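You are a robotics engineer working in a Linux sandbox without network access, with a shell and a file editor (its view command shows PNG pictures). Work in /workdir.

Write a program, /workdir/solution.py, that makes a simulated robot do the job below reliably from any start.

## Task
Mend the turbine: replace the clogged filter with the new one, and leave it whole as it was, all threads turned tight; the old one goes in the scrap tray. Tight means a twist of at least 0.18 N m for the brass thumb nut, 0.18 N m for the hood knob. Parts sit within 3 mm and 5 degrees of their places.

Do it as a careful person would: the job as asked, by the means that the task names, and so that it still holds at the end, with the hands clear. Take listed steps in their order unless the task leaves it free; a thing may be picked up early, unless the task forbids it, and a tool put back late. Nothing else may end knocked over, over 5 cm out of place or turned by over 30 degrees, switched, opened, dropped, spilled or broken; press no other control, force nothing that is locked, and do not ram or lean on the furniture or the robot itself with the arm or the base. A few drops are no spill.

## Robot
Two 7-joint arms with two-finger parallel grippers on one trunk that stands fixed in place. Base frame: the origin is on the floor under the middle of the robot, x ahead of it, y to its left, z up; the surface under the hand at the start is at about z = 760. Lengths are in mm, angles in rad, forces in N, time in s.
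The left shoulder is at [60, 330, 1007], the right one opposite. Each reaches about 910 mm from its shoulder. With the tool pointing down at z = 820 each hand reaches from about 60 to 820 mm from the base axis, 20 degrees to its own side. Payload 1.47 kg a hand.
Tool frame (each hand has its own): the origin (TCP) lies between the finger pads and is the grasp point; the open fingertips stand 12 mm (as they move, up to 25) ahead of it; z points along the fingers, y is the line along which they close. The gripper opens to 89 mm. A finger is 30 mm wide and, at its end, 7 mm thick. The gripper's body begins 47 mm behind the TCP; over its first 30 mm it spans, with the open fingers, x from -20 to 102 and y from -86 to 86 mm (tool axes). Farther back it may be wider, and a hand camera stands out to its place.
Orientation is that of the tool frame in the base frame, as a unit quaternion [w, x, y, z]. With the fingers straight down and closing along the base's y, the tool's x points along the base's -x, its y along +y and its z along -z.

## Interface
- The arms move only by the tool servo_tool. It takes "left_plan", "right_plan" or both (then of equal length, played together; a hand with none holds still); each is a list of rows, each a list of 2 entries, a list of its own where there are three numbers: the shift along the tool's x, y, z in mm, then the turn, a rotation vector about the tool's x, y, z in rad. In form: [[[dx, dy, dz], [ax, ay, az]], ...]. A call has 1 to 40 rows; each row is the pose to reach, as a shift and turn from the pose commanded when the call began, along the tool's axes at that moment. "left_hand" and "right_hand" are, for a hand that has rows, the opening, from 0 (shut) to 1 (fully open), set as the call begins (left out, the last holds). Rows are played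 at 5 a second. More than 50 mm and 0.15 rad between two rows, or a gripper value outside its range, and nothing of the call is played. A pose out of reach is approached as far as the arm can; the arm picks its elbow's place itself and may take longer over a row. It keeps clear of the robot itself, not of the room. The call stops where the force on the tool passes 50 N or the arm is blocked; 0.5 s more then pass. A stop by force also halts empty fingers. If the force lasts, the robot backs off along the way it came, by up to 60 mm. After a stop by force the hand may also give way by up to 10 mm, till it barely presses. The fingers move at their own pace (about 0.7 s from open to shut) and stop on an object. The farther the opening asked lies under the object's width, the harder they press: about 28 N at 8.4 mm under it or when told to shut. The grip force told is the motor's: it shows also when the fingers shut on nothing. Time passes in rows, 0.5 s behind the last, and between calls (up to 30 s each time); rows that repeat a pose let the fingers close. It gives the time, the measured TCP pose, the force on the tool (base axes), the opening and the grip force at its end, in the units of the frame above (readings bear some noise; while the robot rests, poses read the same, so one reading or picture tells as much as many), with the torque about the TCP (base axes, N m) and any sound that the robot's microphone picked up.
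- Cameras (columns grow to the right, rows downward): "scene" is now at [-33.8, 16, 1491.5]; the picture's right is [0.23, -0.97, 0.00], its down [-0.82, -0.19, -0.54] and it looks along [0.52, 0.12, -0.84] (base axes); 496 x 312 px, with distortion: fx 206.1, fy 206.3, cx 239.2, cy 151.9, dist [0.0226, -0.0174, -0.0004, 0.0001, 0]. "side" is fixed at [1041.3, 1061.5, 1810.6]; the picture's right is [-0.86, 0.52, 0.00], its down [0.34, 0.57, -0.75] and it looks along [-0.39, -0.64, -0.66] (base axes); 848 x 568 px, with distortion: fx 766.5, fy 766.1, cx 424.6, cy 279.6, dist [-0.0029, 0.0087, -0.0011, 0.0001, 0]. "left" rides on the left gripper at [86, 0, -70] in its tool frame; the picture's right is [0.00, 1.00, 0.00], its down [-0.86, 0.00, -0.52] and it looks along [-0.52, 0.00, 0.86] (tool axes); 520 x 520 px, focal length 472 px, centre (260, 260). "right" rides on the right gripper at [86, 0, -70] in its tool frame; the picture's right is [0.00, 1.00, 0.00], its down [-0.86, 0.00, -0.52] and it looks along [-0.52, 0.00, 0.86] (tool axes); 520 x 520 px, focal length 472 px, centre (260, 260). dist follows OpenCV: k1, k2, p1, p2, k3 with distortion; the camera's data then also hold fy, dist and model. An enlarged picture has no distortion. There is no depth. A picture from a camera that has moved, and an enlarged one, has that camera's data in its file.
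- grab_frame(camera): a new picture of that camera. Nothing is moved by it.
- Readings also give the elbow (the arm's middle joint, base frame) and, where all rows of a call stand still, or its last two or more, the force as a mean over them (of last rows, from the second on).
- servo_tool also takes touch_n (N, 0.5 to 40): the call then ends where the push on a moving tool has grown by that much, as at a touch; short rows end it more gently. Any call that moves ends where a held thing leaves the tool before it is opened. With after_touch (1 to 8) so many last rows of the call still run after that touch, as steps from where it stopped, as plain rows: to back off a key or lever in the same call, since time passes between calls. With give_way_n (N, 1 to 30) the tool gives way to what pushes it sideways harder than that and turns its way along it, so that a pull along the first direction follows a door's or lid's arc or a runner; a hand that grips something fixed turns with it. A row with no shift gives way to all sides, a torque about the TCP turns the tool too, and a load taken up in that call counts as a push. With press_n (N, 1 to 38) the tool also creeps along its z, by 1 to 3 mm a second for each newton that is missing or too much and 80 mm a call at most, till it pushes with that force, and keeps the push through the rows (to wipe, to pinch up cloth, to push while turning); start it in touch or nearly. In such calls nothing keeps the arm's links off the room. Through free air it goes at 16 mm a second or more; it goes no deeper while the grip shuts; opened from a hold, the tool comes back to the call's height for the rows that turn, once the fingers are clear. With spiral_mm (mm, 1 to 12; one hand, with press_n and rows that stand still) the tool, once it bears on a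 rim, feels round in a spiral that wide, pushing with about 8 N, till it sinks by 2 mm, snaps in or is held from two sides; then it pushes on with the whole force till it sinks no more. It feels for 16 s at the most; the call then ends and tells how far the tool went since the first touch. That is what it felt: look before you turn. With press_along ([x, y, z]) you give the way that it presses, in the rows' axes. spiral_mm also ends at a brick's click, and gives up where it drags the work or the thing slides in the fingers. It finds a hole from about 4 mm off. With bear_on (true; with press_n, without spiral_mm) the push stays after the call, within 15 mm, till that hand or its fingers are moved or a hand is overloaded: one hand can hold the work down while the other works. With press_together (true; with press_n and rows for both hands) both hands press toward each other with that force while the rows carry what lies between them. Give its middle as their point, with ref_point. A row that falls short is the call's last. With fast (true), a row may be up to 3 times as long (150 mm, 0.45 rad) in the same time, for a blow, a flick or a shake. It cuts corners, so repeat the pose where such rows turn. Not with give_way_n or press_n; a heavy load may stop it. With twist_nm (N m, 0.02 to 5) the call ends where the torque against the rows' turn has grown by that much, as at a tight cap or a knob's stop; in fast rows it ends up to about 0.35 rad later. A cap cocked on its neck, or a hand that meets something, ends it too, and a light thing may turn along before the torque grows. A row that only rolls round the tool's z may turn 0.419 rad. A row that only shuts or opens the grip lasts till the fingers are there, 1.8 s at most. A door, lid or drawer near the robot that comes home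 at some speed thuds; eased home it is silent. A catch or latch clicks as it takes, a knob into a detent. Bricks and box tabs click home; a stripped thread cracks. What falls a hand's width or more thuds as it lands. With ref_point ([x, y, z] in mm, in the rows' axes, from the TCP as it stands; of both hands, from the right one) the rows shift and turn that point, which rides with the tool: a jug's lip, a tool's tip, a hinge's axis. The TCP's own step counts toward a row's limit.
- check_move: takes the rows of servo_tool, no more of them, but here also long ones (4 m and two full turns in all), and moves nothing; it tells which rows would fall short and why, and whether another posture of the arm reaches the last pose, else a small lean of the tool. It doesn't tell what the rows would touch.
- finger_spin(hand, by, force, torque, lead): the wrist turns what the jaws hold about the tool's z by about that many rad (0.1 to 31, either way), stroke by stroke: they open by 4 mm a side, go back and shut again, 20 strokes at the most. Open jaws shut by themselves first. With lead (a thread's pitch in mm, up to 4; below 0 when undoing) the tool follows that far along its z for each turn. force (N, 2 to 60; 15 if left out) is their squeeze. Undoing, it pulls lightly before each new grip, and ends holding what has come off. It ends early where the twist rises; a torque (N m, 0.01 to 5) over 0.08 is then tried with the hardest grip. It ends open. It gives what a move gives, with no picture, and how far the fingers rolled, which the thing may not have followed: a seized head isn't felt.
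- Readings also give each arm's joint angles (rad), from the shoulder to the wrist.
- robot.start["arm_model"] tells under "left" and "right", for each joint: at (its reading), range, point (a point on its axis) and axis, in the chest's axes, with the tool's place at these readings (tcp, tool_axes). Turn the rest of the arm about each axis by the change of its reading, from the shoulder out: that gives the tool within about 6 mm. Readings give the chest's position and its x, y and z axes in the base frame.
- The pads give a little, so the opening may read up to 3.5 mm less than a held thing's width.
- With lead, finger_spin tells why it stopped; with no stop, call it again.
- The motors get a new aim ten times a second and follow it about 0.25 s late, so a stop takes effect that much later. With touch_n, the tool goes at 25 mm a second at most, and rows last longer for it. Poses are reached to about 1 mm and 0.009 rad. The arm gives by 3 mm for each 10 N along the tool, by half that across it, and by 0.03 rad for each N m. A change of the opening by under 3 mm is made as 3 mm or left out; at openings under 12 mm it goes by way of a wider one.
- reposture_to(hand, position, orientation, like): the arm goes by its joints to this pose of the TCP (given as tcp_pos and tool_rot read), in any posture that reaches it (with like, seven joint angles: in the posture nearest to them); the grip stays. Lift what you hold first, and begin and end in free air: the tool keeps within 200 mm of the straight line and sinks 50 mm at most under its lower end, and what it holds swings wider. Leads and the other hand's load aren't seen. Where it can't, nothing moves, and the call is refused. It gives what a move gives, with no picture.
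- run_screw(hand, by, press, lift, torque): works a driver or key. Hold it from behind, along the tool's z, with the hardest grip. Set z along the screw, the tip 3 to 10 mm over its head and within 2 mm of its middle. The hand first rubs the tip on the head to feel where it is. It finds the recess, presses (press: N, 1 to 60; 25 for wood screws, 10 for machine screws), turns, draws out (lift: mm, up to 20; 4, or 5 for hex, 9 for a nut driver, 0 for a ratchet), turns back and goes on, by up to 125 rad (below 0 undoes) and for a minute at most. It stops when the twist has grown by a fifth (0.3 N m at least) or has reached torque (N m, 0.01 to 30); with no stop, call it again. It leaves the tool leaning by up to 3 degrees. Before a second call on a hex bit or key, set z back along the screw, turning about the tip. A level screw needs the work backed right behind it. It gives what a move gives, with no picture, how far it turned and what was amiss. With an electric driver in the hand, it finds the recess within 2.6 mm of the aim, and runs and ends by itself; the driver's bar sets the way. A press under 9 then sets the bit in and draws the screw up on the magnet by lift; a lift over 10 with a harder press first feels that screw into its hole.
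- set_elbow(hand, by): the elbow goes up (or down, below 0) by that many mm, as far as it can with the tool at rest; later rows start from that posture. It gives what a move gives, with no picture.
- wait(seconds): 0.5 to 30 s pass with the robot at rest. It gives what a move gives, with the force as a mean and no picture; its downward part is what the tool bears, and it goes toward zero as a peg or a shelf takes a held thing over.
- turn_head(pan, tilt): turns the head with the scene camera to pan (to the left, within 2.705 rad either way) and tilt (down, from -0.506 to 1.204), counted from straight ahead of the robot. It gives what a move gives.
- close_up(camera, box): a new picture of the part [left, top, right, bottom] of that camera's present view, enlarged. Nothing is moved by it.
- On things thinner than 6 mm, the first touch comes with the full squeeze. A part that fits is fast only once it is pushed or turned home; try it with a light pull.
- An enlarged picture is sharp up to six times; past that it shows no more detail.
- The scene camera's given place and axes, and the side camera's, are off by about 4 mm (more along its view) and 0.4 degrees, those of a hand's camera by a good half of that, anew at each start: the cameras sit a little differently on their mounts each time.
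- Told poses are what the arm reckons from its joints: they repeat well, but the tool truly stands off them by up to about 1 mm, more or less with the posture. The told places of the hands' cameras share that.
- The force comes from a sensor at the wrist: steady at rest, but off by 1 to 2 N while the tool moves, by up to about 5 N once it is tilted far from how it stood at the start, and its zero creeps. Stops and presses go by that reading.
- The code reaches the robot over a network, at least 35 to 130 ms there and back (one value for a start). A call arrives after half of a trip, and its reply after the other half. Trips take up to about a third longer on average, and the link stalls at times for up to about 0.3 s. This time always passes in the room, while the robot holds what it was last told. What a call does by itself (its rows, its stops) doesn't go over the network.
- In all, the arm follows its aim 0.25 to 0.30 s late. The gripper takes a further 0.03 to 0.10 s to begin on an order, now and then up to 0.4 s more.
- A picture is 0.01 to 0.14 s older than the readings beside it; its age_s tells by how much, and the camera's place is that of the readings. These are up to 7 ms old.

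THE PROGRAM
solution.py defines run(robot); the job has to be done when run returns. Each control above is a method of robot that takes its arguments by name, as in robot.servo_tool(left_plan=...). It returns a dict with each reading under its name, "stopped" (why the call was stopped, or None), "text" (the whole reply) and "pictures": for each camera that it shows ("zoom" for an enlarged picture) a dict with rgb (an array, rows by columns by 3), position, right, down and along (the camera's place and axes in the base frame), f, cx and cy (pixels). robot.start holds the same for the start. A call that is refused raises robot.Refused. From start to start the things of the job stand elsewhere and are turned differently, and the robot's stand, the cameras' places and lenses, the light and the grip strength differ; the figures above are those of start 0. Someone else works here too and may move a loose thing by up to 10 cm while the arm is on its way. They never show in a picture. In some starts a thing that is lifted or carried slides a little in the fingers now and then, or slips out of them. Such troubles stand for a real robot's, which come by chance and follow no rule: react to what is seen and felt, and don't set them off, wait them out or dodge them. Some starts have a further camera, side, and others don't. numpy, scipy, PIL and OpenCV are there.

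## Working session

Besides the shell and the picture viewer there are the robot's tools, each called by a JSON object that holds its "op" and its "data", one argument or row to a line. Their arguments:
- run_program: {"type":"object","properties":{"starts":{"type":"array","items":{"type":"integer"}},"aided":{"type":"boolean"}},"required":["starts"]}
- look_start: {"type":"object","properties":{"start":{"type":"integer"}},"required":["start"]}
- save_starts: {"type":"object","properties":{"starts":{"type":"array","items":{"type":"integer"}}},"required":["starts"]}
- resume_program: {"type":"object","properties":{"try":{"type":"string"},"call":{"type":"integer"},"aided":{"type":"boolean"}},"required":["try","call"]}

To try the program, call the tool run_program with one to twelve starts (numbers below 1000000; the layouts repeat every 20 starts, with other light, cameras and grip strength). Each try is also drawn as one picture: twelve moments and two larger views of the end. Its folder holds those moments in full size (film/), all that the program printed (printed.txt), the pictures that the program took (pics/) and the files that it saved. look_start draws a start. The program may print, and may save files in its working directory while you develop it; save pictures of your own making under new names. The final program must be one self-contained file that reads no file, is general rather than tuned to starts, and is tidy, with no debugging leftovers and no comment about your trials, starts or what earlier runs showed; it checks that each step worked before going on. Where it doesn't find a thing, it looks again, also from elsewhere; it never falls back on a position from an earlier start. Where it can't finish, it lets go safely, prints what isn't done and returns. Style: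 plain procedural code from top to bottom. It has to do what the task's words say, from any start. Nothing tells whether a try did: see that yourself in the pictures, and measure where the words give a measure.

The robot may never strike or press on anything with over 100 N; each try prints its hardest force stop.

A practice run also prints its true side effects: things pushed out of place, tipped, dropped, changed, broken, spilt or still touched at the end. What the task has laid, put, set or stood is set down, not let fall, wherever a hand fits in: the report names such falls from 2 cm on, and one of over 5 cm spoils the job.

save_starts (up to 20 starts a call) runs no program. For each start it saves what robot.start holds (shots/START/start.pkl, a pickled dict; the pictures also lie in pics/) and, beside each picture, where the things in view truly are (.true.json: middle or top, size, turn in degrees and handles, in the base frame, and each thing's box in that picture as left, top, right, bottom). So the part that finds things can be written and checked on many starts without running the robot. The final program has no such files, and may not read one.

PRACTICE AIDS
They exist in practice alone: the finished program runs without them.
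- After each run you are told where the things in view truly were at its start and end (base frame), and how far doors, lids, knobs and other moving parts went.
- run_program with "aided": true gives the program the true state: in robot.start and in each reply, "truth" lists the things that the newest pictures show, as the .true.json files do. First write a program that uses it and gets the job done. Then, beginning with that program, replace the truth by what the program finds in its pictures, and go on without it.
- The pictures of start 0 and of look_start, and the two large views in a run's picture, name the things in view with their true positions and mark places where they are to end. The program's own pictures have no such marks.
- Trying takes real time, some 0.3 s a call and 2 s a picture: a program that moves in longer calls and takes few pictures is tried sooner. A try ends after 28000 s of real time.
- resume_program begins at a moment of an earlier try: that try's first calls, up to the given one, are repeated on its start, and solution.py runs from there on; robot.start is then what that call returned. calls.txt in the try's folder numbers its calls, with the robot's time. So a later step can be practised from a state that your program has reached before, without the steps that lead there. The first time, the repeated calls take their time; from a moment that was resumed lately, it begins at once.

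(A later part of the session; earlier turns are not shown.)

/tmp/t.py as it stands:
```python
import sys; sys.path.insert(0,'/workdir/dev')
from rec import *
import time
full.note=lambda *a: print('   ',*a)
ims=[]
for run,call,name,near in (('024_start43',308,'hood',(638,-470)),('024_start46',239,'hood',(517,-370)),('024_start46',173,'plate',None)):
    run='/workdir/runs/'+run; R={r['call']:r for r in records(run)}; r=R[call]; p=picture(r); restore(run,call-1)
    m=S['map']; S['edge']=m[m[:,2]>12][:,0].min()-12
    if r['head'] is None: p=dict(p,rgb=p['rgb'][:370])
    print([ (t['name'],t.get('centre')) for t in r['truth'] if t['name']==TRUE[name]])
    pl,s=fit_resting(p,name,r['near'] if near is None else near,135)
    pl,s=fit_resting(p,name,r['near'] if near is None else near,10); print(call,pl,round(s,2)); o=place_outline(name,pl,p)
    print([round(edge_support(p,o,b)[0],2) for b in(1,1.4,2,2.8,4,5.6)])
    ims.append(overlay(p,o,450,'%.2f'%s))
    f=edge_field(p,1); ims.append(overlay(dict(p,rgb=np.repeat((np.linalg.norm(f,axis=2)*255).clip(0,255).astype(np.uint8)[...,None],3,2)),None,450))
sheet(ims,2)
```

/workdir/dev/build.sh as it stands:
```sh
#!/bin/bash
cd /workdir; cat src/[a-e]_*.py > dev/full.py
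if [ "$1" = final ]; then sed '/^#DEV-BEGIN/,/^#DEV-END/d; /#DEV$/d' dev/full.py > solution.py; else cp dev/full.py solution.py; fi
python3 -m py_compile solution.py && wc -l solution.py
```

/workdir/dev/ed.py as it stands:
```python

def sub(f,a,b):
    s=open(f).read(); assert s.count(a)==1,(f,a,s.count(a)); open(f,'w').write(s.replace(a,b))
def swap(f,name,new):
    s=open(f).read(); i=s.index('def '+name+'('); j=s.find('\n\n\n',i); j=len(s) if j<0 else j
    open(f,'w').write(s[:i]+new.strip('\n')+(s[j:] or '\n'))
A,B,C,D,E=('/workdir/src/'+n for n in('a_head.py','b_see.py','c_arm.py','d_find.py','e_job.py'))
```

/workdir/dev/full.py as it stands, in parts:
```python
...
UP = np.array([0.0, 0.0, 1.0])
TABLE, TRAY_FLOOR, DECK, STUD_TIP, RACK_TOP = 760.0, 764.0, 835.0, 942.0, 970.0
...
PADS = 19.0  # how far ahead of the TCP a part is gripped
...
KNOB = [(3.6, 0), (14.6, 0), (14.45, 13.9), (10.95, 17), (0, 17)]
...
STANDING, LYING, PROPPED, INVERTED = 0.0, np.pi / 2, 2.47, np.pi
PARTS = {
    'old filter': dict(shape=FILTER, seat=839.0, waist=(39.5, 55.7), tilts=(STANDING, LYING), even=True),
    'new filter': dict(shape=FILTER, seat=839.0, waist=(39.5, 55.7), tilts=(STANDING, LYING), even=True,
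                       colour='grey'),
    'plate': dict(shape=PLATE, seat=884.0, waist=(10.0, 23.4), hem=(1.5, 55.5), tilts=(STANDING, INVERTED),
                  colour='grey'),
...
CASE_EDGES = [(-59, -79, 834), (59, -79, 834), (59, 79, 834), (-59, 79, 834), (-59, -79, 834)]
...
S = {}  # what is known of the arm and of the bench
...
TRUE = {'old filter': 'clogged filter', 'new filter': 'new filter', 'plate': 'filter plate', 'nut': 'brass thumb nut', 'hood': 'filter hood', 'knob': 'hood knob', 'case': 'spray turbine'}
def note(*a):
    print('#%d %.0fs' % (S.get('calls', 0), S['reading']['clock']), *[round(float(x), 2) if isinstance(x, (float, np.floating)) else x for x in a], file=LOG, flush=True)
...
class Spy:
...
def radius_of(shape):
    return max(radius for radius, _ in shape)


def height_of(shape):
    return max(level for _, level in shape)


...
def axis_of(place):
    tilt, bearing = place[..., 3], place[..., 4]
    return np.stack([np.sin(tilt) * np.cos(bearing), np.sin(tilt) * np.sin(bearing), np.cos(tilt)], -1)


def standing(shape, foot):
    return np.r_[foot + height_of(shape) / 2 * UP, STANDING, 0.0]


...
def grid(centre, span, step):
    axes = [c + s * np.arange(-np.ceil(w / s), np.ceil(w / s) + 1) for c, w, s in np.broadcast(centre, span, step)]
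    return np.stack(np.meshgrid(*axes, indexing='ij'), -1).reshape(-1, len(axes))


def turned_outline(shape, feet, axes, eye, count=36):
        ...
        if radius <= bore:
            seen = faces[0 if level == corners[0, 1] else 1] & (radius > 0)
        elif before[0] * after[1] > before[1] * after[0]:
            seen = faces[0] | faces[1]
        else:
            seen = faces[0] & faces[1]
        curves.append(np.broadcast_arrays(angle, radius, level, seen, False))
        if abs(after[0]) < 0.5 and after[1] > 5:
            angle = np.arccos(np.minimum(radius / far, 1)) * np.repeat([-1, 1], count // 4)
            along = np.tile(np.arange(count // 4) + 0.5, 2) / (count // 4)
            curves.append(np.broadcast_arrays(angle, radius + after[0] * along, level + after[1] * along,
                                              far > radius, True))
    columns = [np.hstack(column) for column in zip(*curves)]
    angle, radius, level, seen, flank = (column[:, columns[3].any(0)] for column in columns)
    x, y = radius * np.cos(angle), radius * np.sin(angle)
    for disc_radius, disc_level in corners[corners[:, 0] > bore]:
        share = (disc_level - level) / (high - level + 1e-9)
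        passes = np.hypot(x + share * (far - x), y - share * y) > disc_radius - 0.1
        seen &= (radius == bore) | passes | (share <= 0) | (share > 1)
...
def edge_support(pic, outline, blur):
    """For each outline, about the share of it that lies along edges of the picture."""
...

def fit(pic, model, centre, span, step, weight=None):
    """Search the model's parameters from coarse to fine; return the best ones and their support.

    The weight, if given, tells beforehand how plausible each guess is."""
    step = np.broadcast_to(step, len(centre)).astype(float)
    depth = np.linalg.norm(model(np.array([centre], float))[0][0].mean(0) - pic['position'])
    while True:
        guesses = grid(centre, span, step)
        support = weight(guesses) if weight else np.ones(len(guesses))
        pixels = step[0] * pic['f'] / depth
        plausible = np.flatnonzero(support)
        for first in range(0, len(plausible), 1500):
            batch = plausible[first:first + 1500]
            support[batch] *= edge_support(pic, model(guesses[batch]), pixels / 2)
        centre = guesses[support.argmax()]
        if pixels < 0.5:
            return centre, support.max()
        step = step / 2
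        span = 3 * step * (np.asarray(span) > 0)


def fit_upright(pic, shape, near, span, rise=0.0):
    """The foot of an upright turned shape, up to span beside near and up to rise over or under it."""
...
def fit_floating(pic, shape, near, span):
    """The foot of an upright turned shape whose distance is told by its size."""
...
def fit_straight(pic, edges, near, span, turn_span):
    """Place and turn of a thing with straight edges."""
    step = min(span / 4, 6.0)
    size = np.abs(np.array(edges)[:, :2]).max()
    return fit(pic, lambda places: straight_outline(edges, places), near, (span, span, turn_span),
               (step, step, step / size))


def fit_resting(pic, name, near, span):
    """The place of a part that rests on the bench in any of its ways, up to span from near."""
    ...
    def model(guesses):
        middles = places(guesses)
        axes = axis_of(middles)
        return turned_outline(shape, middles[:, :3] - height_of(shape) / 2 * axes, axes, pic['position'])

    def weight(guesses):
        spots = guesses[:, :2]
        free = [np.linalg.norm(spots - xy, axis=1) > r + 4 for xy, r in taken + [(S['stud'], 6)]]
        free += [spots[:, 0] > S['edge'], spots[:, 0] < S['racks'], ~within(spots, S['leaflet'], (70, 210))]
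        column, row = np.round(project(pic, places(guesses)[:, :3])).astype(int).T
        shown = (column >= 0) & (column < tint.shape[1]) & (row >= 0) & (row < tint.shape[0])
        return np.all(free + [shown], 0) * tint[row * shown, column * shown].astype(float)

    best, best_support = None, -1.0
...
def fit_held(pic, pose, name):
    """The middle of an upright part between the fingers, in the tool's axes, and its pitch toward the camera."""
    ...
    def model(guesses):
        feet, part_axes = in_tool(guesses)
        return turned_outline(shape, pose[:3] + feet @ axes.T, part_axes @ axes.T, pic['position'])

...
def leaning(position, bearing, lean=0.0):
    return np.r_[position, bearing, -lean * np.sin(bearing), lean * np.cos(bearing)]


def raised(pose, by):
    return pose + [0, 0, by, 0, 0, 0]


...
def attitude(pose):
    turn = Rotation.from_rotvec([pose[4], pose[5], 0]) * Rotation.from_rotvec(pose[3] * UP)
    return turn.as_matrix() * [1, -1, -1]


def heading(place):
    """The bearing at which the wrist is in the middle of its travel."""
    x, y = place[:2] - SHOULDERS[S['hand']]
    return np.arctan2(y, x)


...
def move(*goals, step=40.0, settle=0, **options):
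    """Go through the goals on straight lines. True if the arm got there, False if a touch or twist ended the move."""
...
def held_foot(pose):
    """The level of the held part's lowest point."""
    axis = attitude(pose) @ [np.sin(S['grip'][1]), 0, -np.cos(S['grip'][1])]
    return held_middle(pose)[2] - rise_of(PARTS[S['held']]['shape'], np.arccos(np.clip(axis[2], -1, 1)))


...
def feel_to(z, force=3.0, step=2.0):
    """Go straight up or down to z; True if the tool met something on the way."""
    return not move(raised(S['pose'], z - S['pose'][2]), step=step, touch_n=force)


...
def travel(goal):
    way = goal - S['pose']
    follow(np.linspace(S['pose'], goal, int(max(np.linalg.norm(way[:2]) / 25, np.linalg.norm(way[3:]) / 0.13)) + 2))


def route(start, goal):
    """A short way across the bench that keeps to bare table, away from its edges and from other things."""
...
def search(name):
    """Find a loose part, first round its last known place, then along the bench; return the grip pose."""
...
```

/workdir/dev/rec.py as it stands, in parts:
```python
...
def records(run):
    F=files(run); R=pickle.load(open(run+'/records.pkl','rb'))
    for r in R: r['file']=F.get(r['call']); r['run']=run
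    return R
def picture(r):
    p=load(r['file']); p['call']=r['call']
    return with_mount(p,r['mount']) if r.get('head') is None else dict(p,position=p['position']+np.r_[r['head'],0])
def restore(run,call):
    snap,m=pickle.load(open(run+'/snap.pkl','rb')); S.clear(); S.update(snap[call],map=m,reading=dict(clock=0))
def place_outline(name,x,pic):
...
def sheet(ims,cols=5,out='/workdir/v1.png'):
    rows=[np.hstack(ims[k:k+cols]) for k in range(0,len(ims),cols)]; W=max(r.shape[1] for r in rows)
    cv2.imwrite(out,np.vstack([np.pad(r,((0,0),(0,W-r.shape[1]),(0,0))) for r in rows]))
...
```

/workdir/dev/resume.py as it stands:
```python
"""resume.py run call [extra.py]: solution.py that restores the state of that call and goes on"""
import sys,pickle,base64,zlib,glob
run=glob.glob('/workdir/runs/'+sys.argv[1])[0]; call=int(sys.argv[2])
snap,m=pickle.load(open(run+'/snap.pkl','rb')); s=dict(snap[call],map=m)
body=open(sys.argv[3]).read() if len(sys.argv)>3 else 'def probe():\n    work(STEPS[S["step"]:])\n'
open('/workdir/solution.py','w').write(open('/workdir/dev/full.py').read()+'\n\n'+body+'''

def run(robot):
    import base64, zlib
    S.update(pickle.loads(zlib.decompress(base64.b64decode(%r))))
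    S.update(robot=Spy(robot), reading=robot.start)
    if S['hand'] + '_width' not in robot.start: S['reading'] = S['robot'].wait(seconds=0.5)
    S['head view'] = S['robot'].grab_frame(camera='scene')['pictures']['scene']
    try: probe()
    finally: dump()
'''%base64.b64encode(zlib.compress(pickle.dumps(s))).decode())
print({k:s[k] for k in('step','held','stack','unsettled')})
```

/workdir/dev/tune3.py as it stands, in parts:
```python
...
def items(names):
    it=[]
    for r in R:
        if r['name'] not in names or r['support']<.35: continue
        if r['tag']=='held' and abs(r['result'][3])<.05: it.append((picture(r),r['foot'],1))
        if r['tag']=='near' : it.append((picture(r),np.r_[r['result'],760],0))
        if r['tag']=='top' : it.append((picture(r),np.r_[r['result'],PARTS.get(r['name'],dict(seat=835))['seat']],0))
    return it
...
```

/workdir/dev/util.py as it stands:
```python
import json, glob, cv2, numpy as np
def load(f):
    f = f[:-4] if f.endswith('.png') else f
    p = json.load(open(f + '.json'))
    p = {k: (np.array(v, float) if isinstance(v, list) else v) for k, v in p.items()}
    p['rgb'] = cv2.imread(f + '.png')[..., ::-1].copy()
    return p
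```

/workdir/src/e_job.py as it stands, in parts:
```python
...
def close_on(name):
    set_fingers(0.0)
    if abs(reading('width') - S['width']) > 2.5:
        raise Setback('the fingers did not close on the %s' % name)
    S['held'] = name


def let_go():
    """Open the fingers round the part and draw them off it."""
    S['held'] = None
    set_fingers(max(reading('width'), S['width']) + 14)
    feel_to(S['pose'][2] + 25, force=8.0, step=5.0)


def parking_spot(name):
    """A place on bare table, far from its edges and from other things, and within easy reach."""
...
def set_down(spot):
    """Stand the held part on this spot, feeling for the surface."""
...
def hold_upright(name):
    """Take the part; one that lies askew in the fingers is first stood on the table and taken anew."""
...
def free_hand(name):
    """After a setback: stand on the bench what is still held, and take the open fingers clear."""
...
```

View /workdir/v1.png

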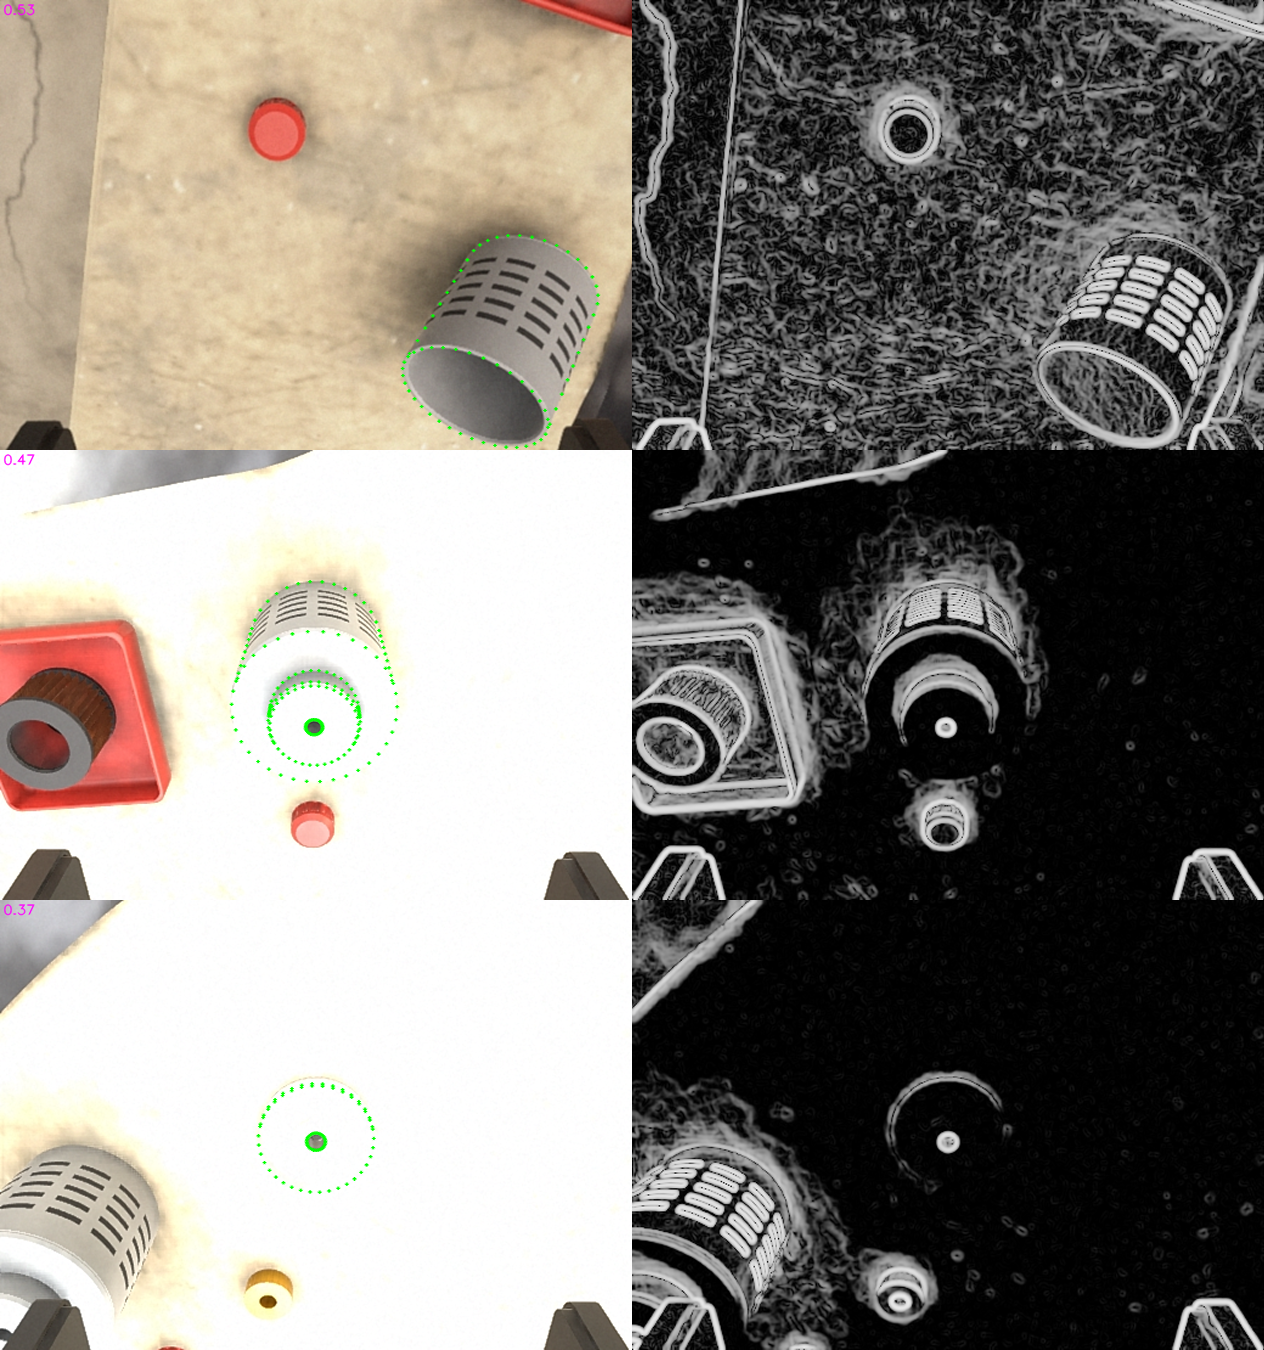

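```bash
cd /workdir; cat > /tmp/e.py <<'EOF'
import sys; sys.path.insert(0,'/workdir/dev')
from ed import *
swap(B,'fit','''
def fit(pic, model, centre, span, step, weight=None):
    """Search the model's parameters from coarse to fine; return the best ones and their support.

    The weight, if given, tells beforehand how plausible each guess is."""
    step = np.broadcast_to(step, len(centre)).astype(float)
    depth = np.linalg.norm(model(np.array([centre], float))[0][0].mean(0) - pic['position'])
    guesses = grid(centre, span, step)
    while True:
        support = weight(guesses) if weight else np.ones(len(guesses))
        pixels = step[0] * pic['f'] / depth
        plausible = np.flatnonzero(support)
        for first in range(0, len(plausible), 1500):
            batch = plausible[first:first + 1500]
            support[batch] *= edge_support(pic, model(guesses[batch]), pixels / 2)
        best = guesses[np.argsort(-support)[:60]]
        if pixels < 0.5:
            return best[0], support.max()
        step = step / 2
        neighbours = best[:, None] + grid(0, step * (np.asarray(span) > 0), step)
        guesses = np.unique(neighbours.reshape(-1, len(step)).round(6), axis=0)
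''')
EOF
python3 /tmp/e.py; dev/build.sh; cat > dev/refit.py <<'EOF'
"""refit.py glob: repeat the recorded fits with the present code and compare"""
from rec import *
import time
full.note=lambda *a: None
full.record=lambda *a,**k: None
for run in sorted(glob.glob('/workdir/runs/'+sys.argv[1])):
    out={}
    for r in records(run):
        if r['call']>300 or (len(sys.argv)>2 and r['tag'] not in sys.argv[2:]): continue
        restore(run,r['call']-1); p=picture(r); n=r['name']; t=time.time(); old=r['result']
        if 'edge' not in S: m=S['map']; S['edge']=m[m[:,2]>12][:,0].min()-12
        if r['tag']=='held':
            g,s=fit_held(p,r['pose'],n); ax=attitude(r['pose']); d=np.linalg.norm(r['pose'][:3]+ax@g[0]-r['foot']-r['axis']*height_of(PARTS[n]['shape'])/2)
        elif r['tag']=='far': x,s=fit_resting(dict(p,rgb=p['rgb'][:370]),n,r['near'],135); d=np.linalg.norm((x-old)[:4])
        elif r['tag']=='near': x,s=fit_resting(p,n,S['loose'][n],12); d=np.linalg.norm((x-old)[:4])
        elif r['tag']=='case': x,s=fit_straight(p,CASE_EDGES,[*S['stud'],S['case turn']],120,.7); d=np.linalg.norm(x-old)
        elif r['tag']=='calib': x,s=fit_floating(p,KNOB,np.r_[S['stud'],934],6); d=np.linalg.norm(x-old)
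        else: continue
        out.setdefault(r['tag'],[]).append((d,s-r['support'],time.time()-t))
        if d>1 or s<r['support']-.03: print('   ',r['call'],r['tag'],n,'d %.1f %.2f->%.2f'%(d,r['support'],s))
    print(run[-11:],{k:(np.max(v,0).round(2),np.min(v,0)[1].round(2)) for k,v in out.items()})
EOF
python3 /tmp/t.py | grep -v tilt; python3 dev/refit.py '024_start4[16]'; python3 dev/refit.py '024_start53'
```

```text
1198 solution.py
[('filter hood', [639.0, -466.0, 810.0])]
308 [ 639.75 -466.5   810.54    2.47    0.85] 0.53
[np.float64(0.53), np.float64(0.55), np.float64(0.58), np.float64(0.6), np.float64(0.56), np.float64(0.46)]
[('filter hood', [518.0, -369.0, 809.0])]
239 [ 519.   -370.25  809.5     0.      0.  ] 0.47
[np.float64(0.47), np.float64(0.48), np.float64(0.47), np.float64(0.44), np.float64(0.39), np.float64(0.32)]
[('filter plate', [518.0, -501.0, 767.0])]
173 [ 519.   -502.42  767.      3.14    0.  ] 0.37
[np.float64(0.37), np.float64(0.4), np.float64(0.43), np.float64(0.46), np.float64(0.47), np.float64(0.43)]
    265 near knob d 5.8 0.00->0.00
024_start41 {'case': (array([0.  , 0.  , 0.54]), np.float64(-0.0)), 'calib': (array([0.  , 0.  , 0.19]), np.float64(0.0)), 'held': (array([0.  , 0.  , 0.98]), np.float64(0.0)), 'far': (array([0.  , 0.  , 0.24]), np.float64(0.0)), 'near': (array([5.81, 0.  , 0.32]), np.float64(-0.0))}
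    239 far hood d 118.6 0.38->0.47
    242 far hood d 118.1 0.38->0.46
024_start46 {'case': (array([0.  , 0.  , 0.53]), np.float64(-0.0)), 'calib': (array([0.  , 0.  , 0.18]), np.float64(0.0)), 'held': (array([0.  , 0.  , 0.93]), np.float64(0.0)), 'far': (array([118.64,   0.09,   3.58]), np.float64(0.0)), 'near': (array([0.  , 0.  , 0.76]), np.float64(-0.0))}
024_start53 {'case': (array([0.  , 0.  , 0.48]), np.float64(-0.0)), 'calib': (array([0.  , 0.  , 0.19]), np.float64(0.0)), 'held': (array([0.  , 0.  , 0.87]), np.float64(-0.0)), 'far': (array([0.  , 0.  , 0.49]), np.float64(-0.0)), 'near': (array([0.  , 0.  , 0.23]), np.float64(-0.0))}
```

{"op": "run_program", "data": {
  "starts": [43,44,58,40,55,46],
  "aided": true
}}

```text
start 43: the program ran to its end; ended at 1165 s after 289 calls; force stops 0; side effects: none; picture: runs/025_start43/film.png
truly, at the start (base frame, mm): new filter middle [448.0, -63.0, 782.0], turned 114.0 degrees; filter hood middle [575.0, -80.0, 884.0], turned -90.0 degrees; hood knob middle [575.0, -80.0, 942.0], turned -90.0 degrees; scrap tray top [590.0, -270.0, 764.0], turned -90.0 degrees
truly, at the end (base frame, mm): new filter middle [575.0, -80.0, 861.0], turned 121.0 degrees; filter hood middle [575.0, -80.0, 884.0], turned -84.0 degrees; hood knob middle [575.0, -80.0, 942.0], turned -87.0 degrees; clogged filter middle [590.0, -269.0, 786.0], turned -66.0 degrees; scrap tray top [590.0, -270.0, 764.0], turned -90.0 degrees
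done

start 44: the program ran to its end; ended at 1188 s after 296 calls; force stops 0; side effects: none; picture: runs/025_start44/film.png
truly, at the start (base frame, mm): new filter middle [452.0, 84.0, 782.0], turned -172.0 degrees; filter hood middle [575.0, 70.0, 884.0], turned -90.0 degrees; hood knob middle [575.0, 70.0, 942.0], turned -90.0 degrees; scrap tray top [590.0, -120.0, 764.0], turned -90.0 degrees; scrap tray middle [590.0, -120.0, 772.0], turned -90.0 degrees
truly, at the end (base frame, mm): new filter middle [576.0, 70.0, 861.0], turned 148.0 degrees; filter hood middle [575.0, 70.0, 884.0], turned -91.0 degrees; hood knob middle [575.0, 70.0, 942.0], turned -45.0 degrees; clogged filter middle [592.0, -121.0, 786.0], turned -118.0 degrees; scrap tray top [590.0, -120.0, 764.0], turned -90.0 degrees
done

start 58: the program ran to its end; ended at 1220 s after 299 calls; force stops 0; side effects: none; picture: runs/025_start58/film.png
truly, at the start (base frame, mm): new filter middle [447.0, 224.0, 782.0], turned -1.0 degrees; filter hood middle [575.0, 120.0, 884.0], turned -90.0 degrees; hood knob middle [575.0, 120.0, 942.0], turned -90.0 degrees; scrap tray top [590.0, -70.0, 764.0], turned -90.0 degrees
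truly, at the end (base frame, mm): new filter middle [575.0, 120.0, 861.0], turned -8.0 degrees; filter hood middle [575.0, 120.0, 884.0], turned -91.0 degrees; hood knob middle [575.0, 120.0, 942.0], turned -51.0 degrees; clogged filter middle [592.0, -71.0, 786.0], turned -119.0 degrees; scrap tray top [590.0, -70.0, 764.0], turned -90.0 degrees
done

start 40: the program ran to its end; ended at 1226 s after 304 calls; force stops 0; side effects: none; picture: runs/025_start40/film.png
truly, at the start (base frame, mm): new filter middle [409.0, 217.0, 782.0], turned 162.0 degrees; filter hood middle [425.0, 70.0, 884.0], turned -90.0 degrees; hood knob middle [425.0, 70.0, 942.0], turned -90.0 degrees; scrap tray top [440.0, -120.0, 764.0], turned -90.0 degrees; rack pole middle [584.0, 268.0, 874.0], turned -152.0 degrees; spray turbine leaflet middle [419.0, 480.0, 893.0], turned -90.0 degrees; rack pole middle [598.0, 93.0, 874.0], turned 161.0 degrees; spray turbine middle [425.0, 77.0, 851.0], turned -90.0 degrees; scrap tray middle [440.0, -120.0, 772.0], turned -90.0 degrees
truly, at the end (base frame, mm): new filter middle [425.0, 70.0, 861.0], turned -65.0 degrees; filter hood middle [425.0, 70.0, 884.0], turned -90.0 degrees; hood knob middle [425.0, 70.0, 942.0], turned -49.0 degrees; clogged filter middle [442.0, -120.0, 786.0], turned -87.0 degrees; scrap tray top [440.0, -120.0, 764.0], turned -90.0 degrees; spray turbine leaflet middle [419.0, 480.0, 893.0], turned -90.0 degrees
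done

start 55: the program ran to its end; ended at 1195 s after 291 calls; force stops 0; side effects: none; picture: runs/025_start55/film.png
truly, at the start (base frame, mm): new filter middle [504.0, 37.0, 782.0], turned 19.0 degrees; filter hood middle [625.0, -80.0, 884.0], turned -90.0 degrees; hood knob middle [625.0, -80.0, 942.0], turned -90.0 degrees; scrap tray top [640.0, -270.0, 764.0], turned -90.0 degrees; spray turbine leaflet middle [589.0, 332.0, 893.0], turned -91.0 degrees
truly, at the end (base frame, mm): new filter middle [625.0, -80.0, 861.0], turned 33.0 degrees; filter hood middle [625.0, -80.0, 884.0], turned -89.0 degrees; hood knob middle [625.0, -80.0, 942.0], turned -79.0 degrees; clogged filter middle [641.0, -270.0, 786.0], turned -63.0 degrees; scrap tray top [640.0, -270.0, 764.0], turned -90.0 degrees
done

start 46: the program ran to its end; ended at 1267 s after 305 calls; force stops 0; side effects: none; picture: runs/025_start46/film.png
truly, at the start (base frame, mm): new filter middle [352.0, -114.0, 782.0], turned 174.0 degrees; filter hood middle [475.0, -30.0, 884.0], turned -90.0 degrees; hood knob middle [475.0, -30.0, 942.0], turned -90.0 degrees; scrap tray top [490.0, -220.0, 764.0], turned -90.0 degrees; spray turbine middle [475.0, -23.0, 851.0], turned -90.0 degrees; rack pole middle [648.0, -7.0, 874.0], turned 161.0 degrees; rack pole middle [634.0, 168.0, 874.0], turned -152.0 degrees
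truly, at the end (base frame, mm): new filter middle [475.0, -30.0, 861.0], turned 173.0 degrees; filter hood middle [475.0, -30.0, 884.0], turned -90.0 degrees; hood knob middle [475.0, -30.0, 942.0], turned -60.0 degrees; clogged filter middle [491.0, -220.0, 786.0], turned -74.0 degrees; scrap tray top [490.0, -220.0, 764.0], turned -90.0 degrees; spray turbine leaflet middle [429.0, 367.0, 893.0], turned -85.0 degrees
done
```

```bash
cd /workdir; cp -r src old/src_025; python3 dev/summ.py '025_*' | cut -c1-250 | grep -v spiral; cat > dev/routes.py <<'EOF'
from rec import *
ims=[]
for run in sorted(glob.glob('/workdir/runs/'+sys.argv[1])):
    snap,m=pickle.load(open(run+'/snap.pkl','rb'))
    c=[k for k in snap if snap[k].get('step')==5][0]; restore(run,c)
    k=.7; o=S['stud']+[200,330]; px=lambda p:(int((o[1]-p[1])*k),int((o[0]-p[0])*k))
    im=np.zeros((300,660,3),np.uint8)
    for x,y,e in m: cv2.circle(im,px((x,y)),4,(int(min(e,80)*2),)*3,-1)
    loose=dict(S['loose'])
    for n,p in loose.items(): cv2.circle(im,px(p),int(radius_of(PARTS[n]['shape'])*k),(0,255,255),1); cv2.putText(im,n[:3],px(p),0,.4,(0,255,255))
    for n in ('new filter','plate','nut','hood','knob'):
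        S['held']=n; p=S['loose'].pop(n); r=route(p[:2],S['stud'])
        cv2.polylines(im,[np.array([px(q) for q in r])],False,(0,0,255))
    ims.append(im)
sheet(ims,3)
EOF
python3 dev/routes.py '025_*'
```

```text
025_start40 case 0.45 case#13; tip 0.56 tip#62; calib 0.66 knob#19; top 0.54 hood#271; held 0.61 hood#71; tray 0.46 tray#133; scrapped 0.76 old filter#140; far 0.50 new filter#148; near 0.20 new filter#159; check 0.38 case#258;
    held knob 53 [-1.7  1.1  2.6] -0.01 0.69
    held plate 200 [-3.1 -0.1  1.4] 0.00 0.62
    #294 1212s tight knob dz 2.3
    moved new filter 148 [404.8 215.8 782.5   0.    0. ] [506.3  71.2 787.9   1.6   3.2]
    moved new filter 151 [404.8 215.8 782.5   0.    0. ] [506.5  71.2 787.9   1.6   3.2]
    moved new filter 162 [404.8 215.8 782.5   0.    0. ] [467.3 210.3 782.5   0.    0. ]
025_start43 case 0.55 case#36; tip 0.52 tip#122; calib 0.65 knob#19; top 0.54 hood#256; held 0.55 hood#71; tray 0.45 tray#131; scrapped 0.74 old filter#138; far 0.52 plate#172; near 0.53 hood#237; check 0.44 case#269;
    held knob 53 [-1.5  0.3  0.5] -0.16 0.66
    held old filter 133 [-0.7  1.3  3.1] -0.00 0.63
    held knob 270 [-4.5 -0.6  0.1] -0.07 0.70
    #185 689s touch plate True dz 17.24 [-0.05 -0.24]
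025_start44 case 0.57 case#13; tip 0.48 tip#80; calib 0.63 knob#33; top 0.49 hood#263; held 0.53 hood#71; tray 0.49 tray#136; scrapped 0.73 old filter#143; far 0.50 nut#205; near 0.57 hood#241; check 0.49 case#247;
    held knob 277 [-2.  -0.1 -0.4] -0.04 0.68
    #190 732s touch plate True dz 16.96 [-0.22  0.05]
    #251 982s touch hood True dz 23.43 [ 0.4  -0.03]
025_start46 case 0.49 case#13; tip 0.50 tip#62; calib 0.65 knob#17; top 0.50 hood#272; held 0.55 hood#71; tray 0.44 tray#136; scrapped 0.76 old filter#143; far 0.32 plate#177; near 0.00 nut#213; check 0.45 case#259;
    #194 770s touch plate True dz 17.93 [ 0.09 -0.33]
    moved nut 216 [ 433.2 -442.1  766.4    0.     0. ] [ 507.3 -495.3  766.4    0.     0. ]
025_start55 case 0.53 case#13; tip 0.55 tip#230; calib 0.65 knob#19; top 0.51 hood#258; held 0.55 hood#71; tray 0.41 tray#132; scrapped 0.74 old filter#139; far 0.45 plate#173; near 0.54 hood#239; check 0.46 case#245;
    held knob 53 [-1.1 -1.2  0.2] -0.05 0.70
    held nut 96 [-1.5  1.1  5. ] -0.01 0.70
    #186 698s touch plate True dz 17.29 [-0.39 -0.27]
025_start58 case 0.56 case#36; tip 0.55 tip#80; calib 0.66 knob#33; top 0.51 hood#266; held 0.53 hood#71; tray 0.49 tray#136; scrapped 0.72 old filter#143; far 0.65 hood#243; near 0.54 hood#247; check 0.42 case#279;
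    #194 752s touch plate True dz 17.43 [-0.48  0.03]
```

View /workdir/v1.png

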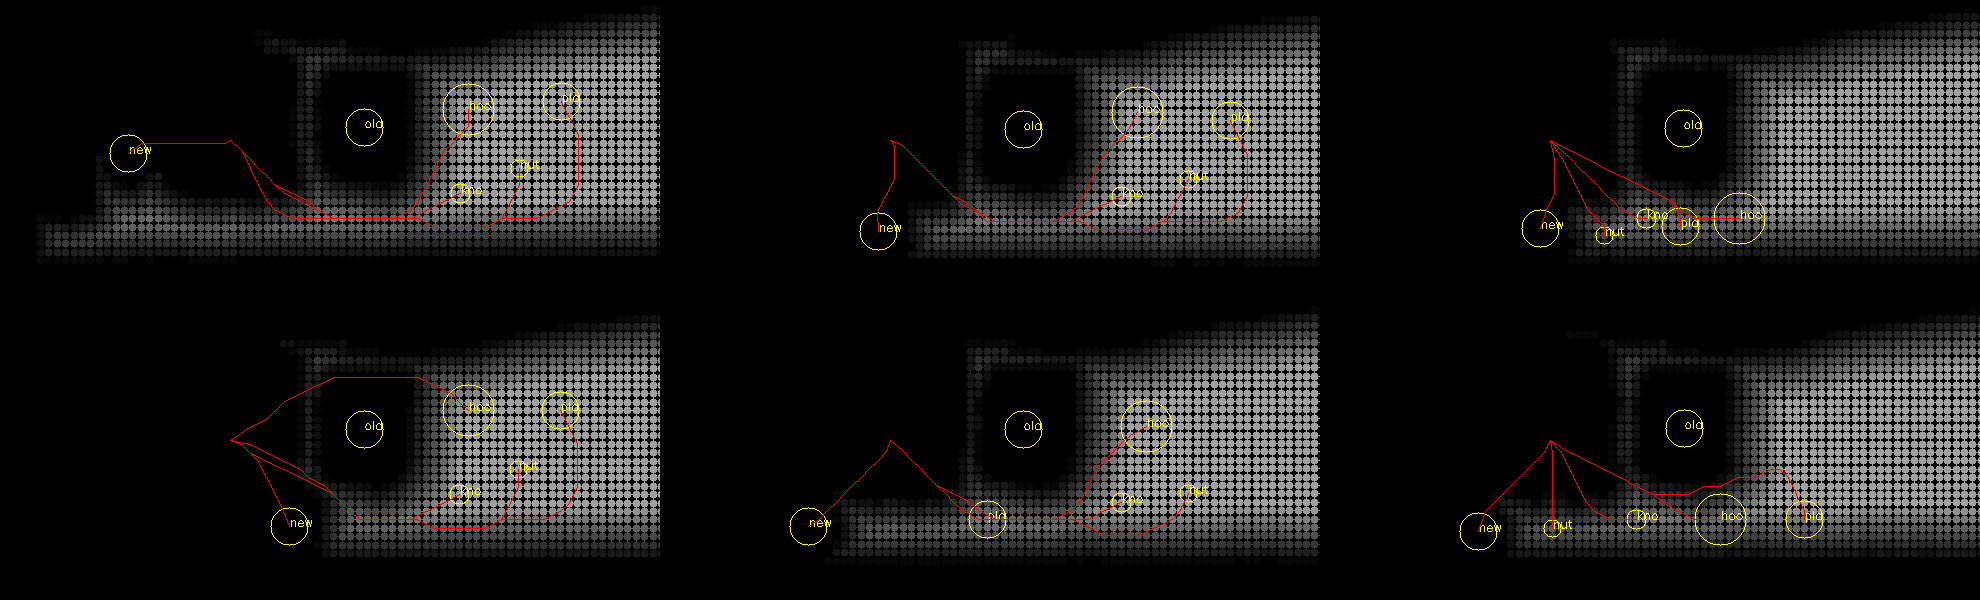

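```bash
cd /workdir; grep -n "new filter" runs/025_start40/log.txt | cut -c1-200 | head -12; python3 dev/rec.py 400 5 025_start40:148,151,159,162 025_start46:177
```

```text
150:#148 641s far new filter pic 148 [506.32  71.15 787.85   1.57   3.25] support 0.5 TRUE [409.0, 217.0, 782.0] tilt 0 z [760.0, 805.0]
151:#148 641s grip pose new filter [531.43  73.89 808.56   0.11  -0.05   0.45] (array([-13.74,   0.  ,  29.64]), np.float64(1.1207963267948966)) room 0.0
156:#151 647s far new filter pic 151 [506.49  71.15 787.85   1.57   3.25] support 0.51 TRUE [409.0, 217.0, 782.0] tilt 0 z [760.0, 805.0]
157:#151 647s grip pose new filter [531.61  73.89 808.56   0.11  -0.05   0.45] (array([-13.74,   0.  ,  29.64]), np.float64(1.1207963267948966)) room 0.0
161:#154 656s far new filter pic 154 [407.57 216.55 782.5    0.     0.  ] support 0.7 TRUE [409.0, 217.0, 782.0] tilt 0 z [760.0, 805.0]
162:#154 656s grip pose new filter [408.24 213.78 819.49  -1.34   0.15   0.03] (array([ 2.72, -0.  , 37.  ]), np.float64(-0.15)) room 15.6
169:#159 669s near new filter pic 159 [417.7  212.87 787.85   1.57  -0.11] support 0.2 TRUE [469.0, 211.0, 782.0] tilt 0 z [760.0, 805.0]
173:#162 673s far new filter pic 162 [467.25 210.33 782.5    0.     0.  ] support 0.71 TRUE [469.0, 211.0, 782.0] tilt 0 z [760.0, 805.0]
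174:#162 673s grip pose new filter [467.25 210.33 818.5   -1.55   0.     0.  ] (array([ 0.,  0., 36.]), np.float64(0.0)) room 8.94
179:#166 682s near new filter pic 166 [467.85 210.48 782.5    0.     0.  ] support 0.64 TRUE [469.0, 211.0, 782.0] tilt 0 z [760.0, 805.0]
186:#173 695s held new filter pic 173 [-2.47 -0.45 -0.39  0.  ] support 0.63 TRUE [422.0, 69.0, 981.0] tilt 0 z [958.0, 1004.0]
190:#176 710s touch new filter True dz 0.18 [0.02 0.66]
```

View /workdir/v1.png

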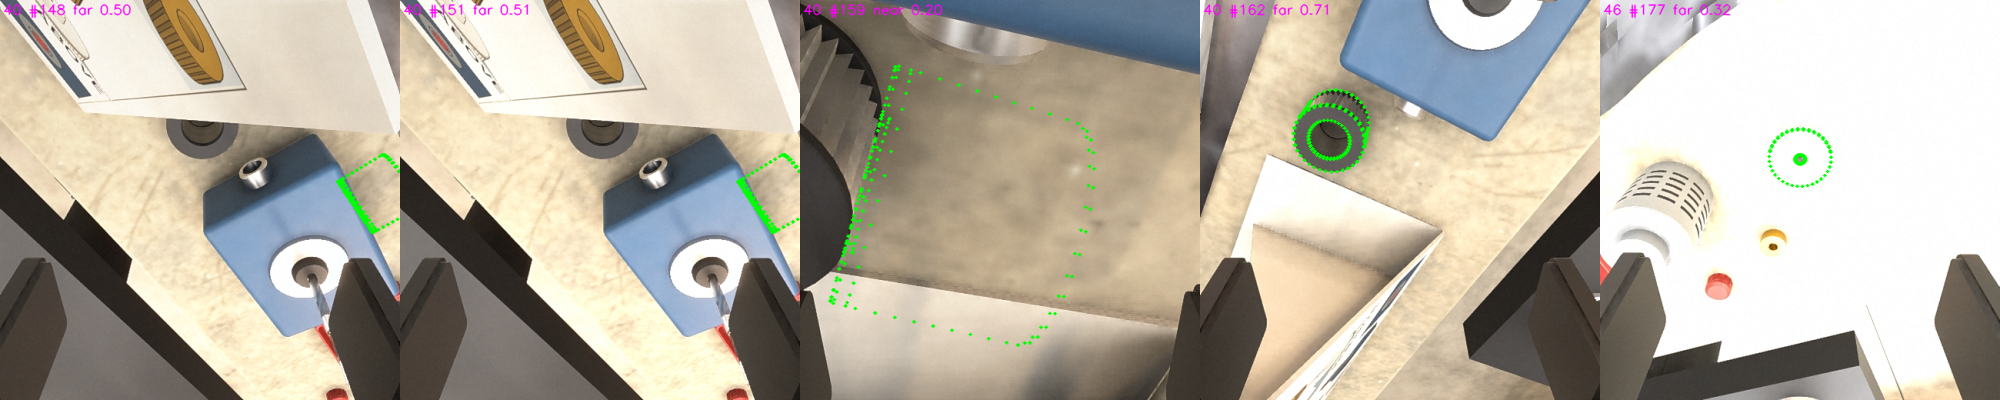

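```bash
cd /workdir; cat > /tmp/e.py <<'EOF'
import sys; sys.path.insert(0,'/workdir/dev')
from ed import *
sub(B,"""            angle = np.arccos(np.minimum(radius / far, 1)) * np.repeat([-1, 1], count // 4)
            along = np.tile(np.arange(count // 4) + 0.5, 2) / (count // 4)
""","""            dots = count // 4 if abs(axes[0, 2]) > 0.85 else int(count * after[1] / height_of(shape))
            angle = np.arccos(np.minimum(radius / far, 1)) * np.repeat([-1, 1], dots)
            along = np.tile(np.arange(dots) + 0.5, 2) / dots
""")
sub(B,"""        return np.all(free + [shown], 0) * tint[row * shown, column * shown].astype(float)
""","""        nearness = 1 - 0.0015 * np.linalg.norm(spots - near[:2], axis=1)
        return np.all(free + [shown], 0) * tint[row * shown, column * shown] * nearness
""")
EOF
python3 /tmp/e.py; dev/build.sh; python3 dev/refit.py '025_start40' far near; cat > dev/p_topple.py <<'EOF'
def true_state(name):
    for t in S.get('truth', []):
        if t['name'] == TRUE[name] and 'centre' in t: return t
def topple(name, pick_lean, drop_lean, height, turn=0.0, spot=None):
    """take the part with a lean, and let it fall from a height at another lean"""
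    search(name); place = S['loose'][name]; part = PARTS[name]; axis = axis_of(place)
    bearing = heading(place)
    if place[3] == LYING: bearing = heading(place) + (place[4] - heading(place)) % (2 * np.pi) - np.pi
    level, S['width'] = part['waist']
    pose = leaning(place[:3], bearing, pick_lean); axes = attitude(pose)
    pose[:3] += (level - height_of(part['shape']) / 2) * axis - PADS * axes[:, 2] + 4 * UP
    feel_to(S['pose'][2] + 30); travel(raised(pose, 50)); feel_to(pose[2]); close_on(name); del S['loose'][name]
    S['grip'] = ((place[:3] - pose[:3]) @ axes, np.arctan2(axis @ axes[:, 0], -axis @ axes[:, 2]))
    move(raised(S['pose'], 30))
    spot = np.r_[S['stud'] + [-20, -360], TABLE] if spot is None else spot
    goal = leaning(spot, heading(spot) + turn, drop_lean); goal[:3] -= attitude(goal) @ S['grip'][0]
    goal[2] += TABLE + height - held_foot(goal)
    travel(raised(goal, 30)); feel_to(goal[2])
    S['loose'][name] = standing(part['shape'], spot); let_go()
    note('TOPPLED', name)
def recover(name):
    for k in range(3):
        try:
            hold_upright(name); set_down(parking_spot(name)); note('RECOVERED', name); return True
        except Setback as t:
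            note('SETBACK', t); free_hand(name)
EOF
cat > /tmp/p.py <<'EOF'
def probe():
    for name, args in (('nut', (.45, -.95, 2)), ('knob', (.45, -.95, 2)), ('new filter', (.45, -.95, 2)), ('hood', (.45, -.95, 2))):
        spot = parking_like(name)
        topple(name, *args, spot=spot); recover(name)
def parking_like(name):
    return np.r_[S['loose'][name][:2], TABLE] if name != 'new filter' else np.r_[S['stud'] + [-60, -580], TABLE]
EOF
cat dev/p_topple.py /tmp/p.py > /tmp/q.py; python3 - <<'EOF'
import pickle
snap,m=pickle.load(open('/workdir/runs/025_start43/snap.pkl','rb'))
print({s:min(k for k in snap if snap[k].get('step')==s) for s in range(10)})
EOF
```

```text
1200 solution.py
    148 far new filter d 174.5 0.50->0.35
    151 far new filter d 174.8 0.51->0.36
    159 near new filter d 2.6 0.20->0.16
    162 far new filter d 0.0 0.71->0.65
025_start40 {'far': (array([174.77,  -0.  ,   4.63]), np.float64(-0.16)), 'near': (array([ 2.59, -0.  ,  0.95]), np.float64(-0.04))}
{0: 33, 1: 57, 2: 75, 3: 99, 4: 117, 5: 138, 6: 169, 7: 197, 8: 230, 9: 256}
```

```bash
cd /workdir; python3 dev/resume.py 025_start43 138 /tmp/q.py
```

```text
{'step': 5, 'held': None, 'stack': [], 'unsettled': True}
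```

{"op": "resume_program", "data": {
  "try": "025_start43",
  "call": 138,
  "aided": true
}}

```text
start 43: the program crashed; ended at 709 s after 61 calls; force stops 0; side effects: none; picture: runs/026_start43/film.png
truly, at the start (base frame, mm): new filter middle [448.0, -63.0, 782.0], turned 114.0 degrees; filter hood middle [575.0, -80.0, 884.0], turned -90.0 degrees; hood knob middle [575.0, -80.0, 942.0], turned -90.0 degrees; scrap tray top [590.0, -270.0, 764.0], turned -90.0 degrees
truly, at the end (base frame, mm): 
Traceback (most recent call last):
  File "solution.py", line 1243, in run
    try: probe()
         ~~~~~^^
  File "solution.py", line 1232, in probe
    topple(name, *args, spot=spot); recover(name)
    ~~~~~~^^^^^^^^^^^^^^^^^^^^^^^^
  File "solution.py", line 1214, in topple
    feel_to(S['pose'][2] + 30); travel(raised(pose, 50)); feel_to(pose[2]); close_on(name); del S['loose'][name]
                                                                            ~~~~~~~~^^^^^^
  File "solution.py", line 909, in close_on
    raise Setback('the fingers did not close on the %s' % name)
<run_path>.Setback: the fingers did not close on the knob
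```

```bash
cd /workdir; r=$(ls -d runs/* | tail -1); echo $r; grep -v "^   #\|  tilt " $r/log.txt | cut -c1-210 | sed 's/np.float64//; s/array//'
```

```text
runs/026_start43
#142 607s far nut pic 142 [ 521.09 -505.11  766.4     0.      0.  ] support 0.76 TRUE [519.0, -505.0, 766.0] tilt 0 z [760.0, 773.0]
#142 607s grip pose nut [ 521.09 -505.11  786.5    -0.1     0.      0.  ] (([ 0. ,  0. , 20.1]), (0.0)) room 24.52
#146 612s near nut pic 146 [ 520.9  -505.29  766.4     0.      0.  ] support 0.74 TRUE [519.0, -505.0, 766.0] tilt 0 z [760.0, 773.0]
#155 636s TOPPLED nut
#158 640s far nut pic 158 [ 520.45 -504.68  773.6     1.57    2.77] support 0.66 TRUE [518.0, -504.0, 773.0] tilt 90 z [756.0, 791.0]
#158 640s grip pose nut [ 521.48 -505.07  792.6    -0.37    0.      0.  ] (([-1.1,  0. , 19. ]), (1.5707963267948968)) room 21.91
#162 645s near nut pic 162 [ 520.04 -504.45  773.6     1.57    2.77] support 0.63 TRUE [518.0, -504.0, 773.0] tilt 90 z [756.0, 791.0]
#169 660s set down nut [ 520.11 -505.36  760.  ] dz 1.84
#174 667s far nut pic 174 [ 519.63 -505.36  766.4     0.      0.  ] support 0.75 TRUE [518.0, -505.0, 766.0] tilt 180 z [760.0, 773.0]
#174 667s grip pose nut [ 519.63 -505.36  786.5    -0.1     0.      0.  ] (([ 0. ,  0. , 20.1]), (0.0)) room 25.91
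#178 672s near nut pic 178 [ 519.54 -505.42  766.4     0.      0.  ] support 0.77 TRUE [518.0, -505.0, 766.0] tilt 180 z [760.0, 773.0]
#184 680s held nut pic 184 [ 0.55  0.28 -0.78 -0.  ] support 0.76 TRUE [519.0, -506.0, 784.0] tilt 180 z [778.0, 791.0]
#186 684s set down nut [ 520.11 -505.36  760.  ] dz 0.68
#188 687s RECOVERED nut
#191 691s far knob pic 191 [ 496.9  -409.36  768.5     0.      0.  ] support 0.74 
#191 691s grip pose knob [ 496.9  -409.36  787.     -0.96    0.      0.  ] (([ 0. ,  0. , 18.5]), (0.0)) room 28.14
#195 696s near knob pic 195 [ 496.37 -409.09  768.5     0.      0.  ] support 0.66 
```

```bash
cd /workdir; r=runs/026_start43; tail -7 $r/log.txt | cut -c1-250;  grep -A12 "^#162 .*near" $r/log.txt | cut -c1-250
```

```text
   #194 696s servo {'touch_n': 4.0} [497.0, -409.0, 808.9] j7 0.46 F [-0.7, -0.3, -0.3] Tz 0.02 w 43.2  
#195 696s       tilt 0.0 [ 496.37 -409.09    0.  ] 0.66
#195 696s near knob pic 195 [ 496.37 -409.09  768.5     0.      0.  ] support 0.66 
   #196 701s servo {'touch_n': 3.0} [497.4, -408.8, 839.6] j7 0.55 F [-0.7, -0.1, -0.6] Tz 0.01 w 43.2  
   #197 703s servo  [504.7, -410.5, 875.7] j7 -0.25 F [-0.9, 0.0, -0.4] Tz 0.01 w 43.2  
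   #198 708s servo {'touch_n': 3.0} [505.2, -410.5, 841.6] j7 -0.27 F [-0.8, 0.0, -0.2] Tz 0.02 w 43.2 stopped in row 19 (right hand): the force on the tool changed by as much as was asked; the commanded pose now lies on th 
   #199 709s servo  [505.2, -410.6, 841.6] j7 -0.27 F [-0.9, -0.1, -0.2] Tz 0.01 w 0.0  
#162 645s near nut pic 162 [ 520.04 -504.45  773.6     1.57    2.77] support 0.63 TRUE [518.0, -504.0, 773.0] tilt 90 z [756.0, 791.0]
   #163 647s servo  [521.6, -505.4, 826.5] j7 0.01 F [-0.3, -0.4, -0.5] Tz 0.02 w 41.3  
   #164 651s servo {'touch_n': 4.0} [521.6, -504.8, 792.9] j7 0.02 F [-0.4, -0.1, -0.4] Tz 0.01 w 41.3  
   #165 652s servo  [521.5, -504.8, 792.7] j7 0.02 F [-0.5, -0.1, -0.4] Tz 0.02 w 28.0  
   #166 653s servo  [521.2, -505.0, 810.7] j7 0.01 F [-0.7, 0.0, -1.4] Tz 0.01 w 28.0  
   #167 656s servo  [505.2, -504.9, 803.0] j7 -1.45 F [0.1, 0.5, -2.1] Tz -0.05 w 28.0  
   #168 657s servo  [505.4, -504.6, 802.9] j7 -1.45 F [0.0, 0.4, -2.1] Tz -0.04 w 28.0  
   #169 660s servo {'touch_n': 3.0} [505.6, -504.5, 786.9] j7 -1.45 F [0.1, 0.1, -1.5] Tz -0.03 w 28.0 stopped in row 11 (right hand): the force on the tool changed by as much as was asked; the commanded pose now lies on th 
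#169 660s set down nut [ 520.11 -505.36  760.  ] dz 1.84
   #170 661s servo  [505.5, -504.4, 786.9] j7 -1.45 F [0.0, 0.3, -1.9] Tz -0.03 w 41.9  
   #171 662s servo {'touch_n': 8.0} [505.5, -504.9, 811.7] j7 -1.41 F [-0.1, 0.5, -1.8] Tz -0.06 w 41.9  
   #172 664s servo  [505.6, -504.9, 811.6] j7 -1.41 F [0.0, 0.5, -1.8] Tz -0.06 w 88.8  
   #173 667s servo  [571.8, -524.0, 999.7] j7 -0.19 F [-0.5, 0.0, -0.4] Tz 0.02 w 88.8  
```

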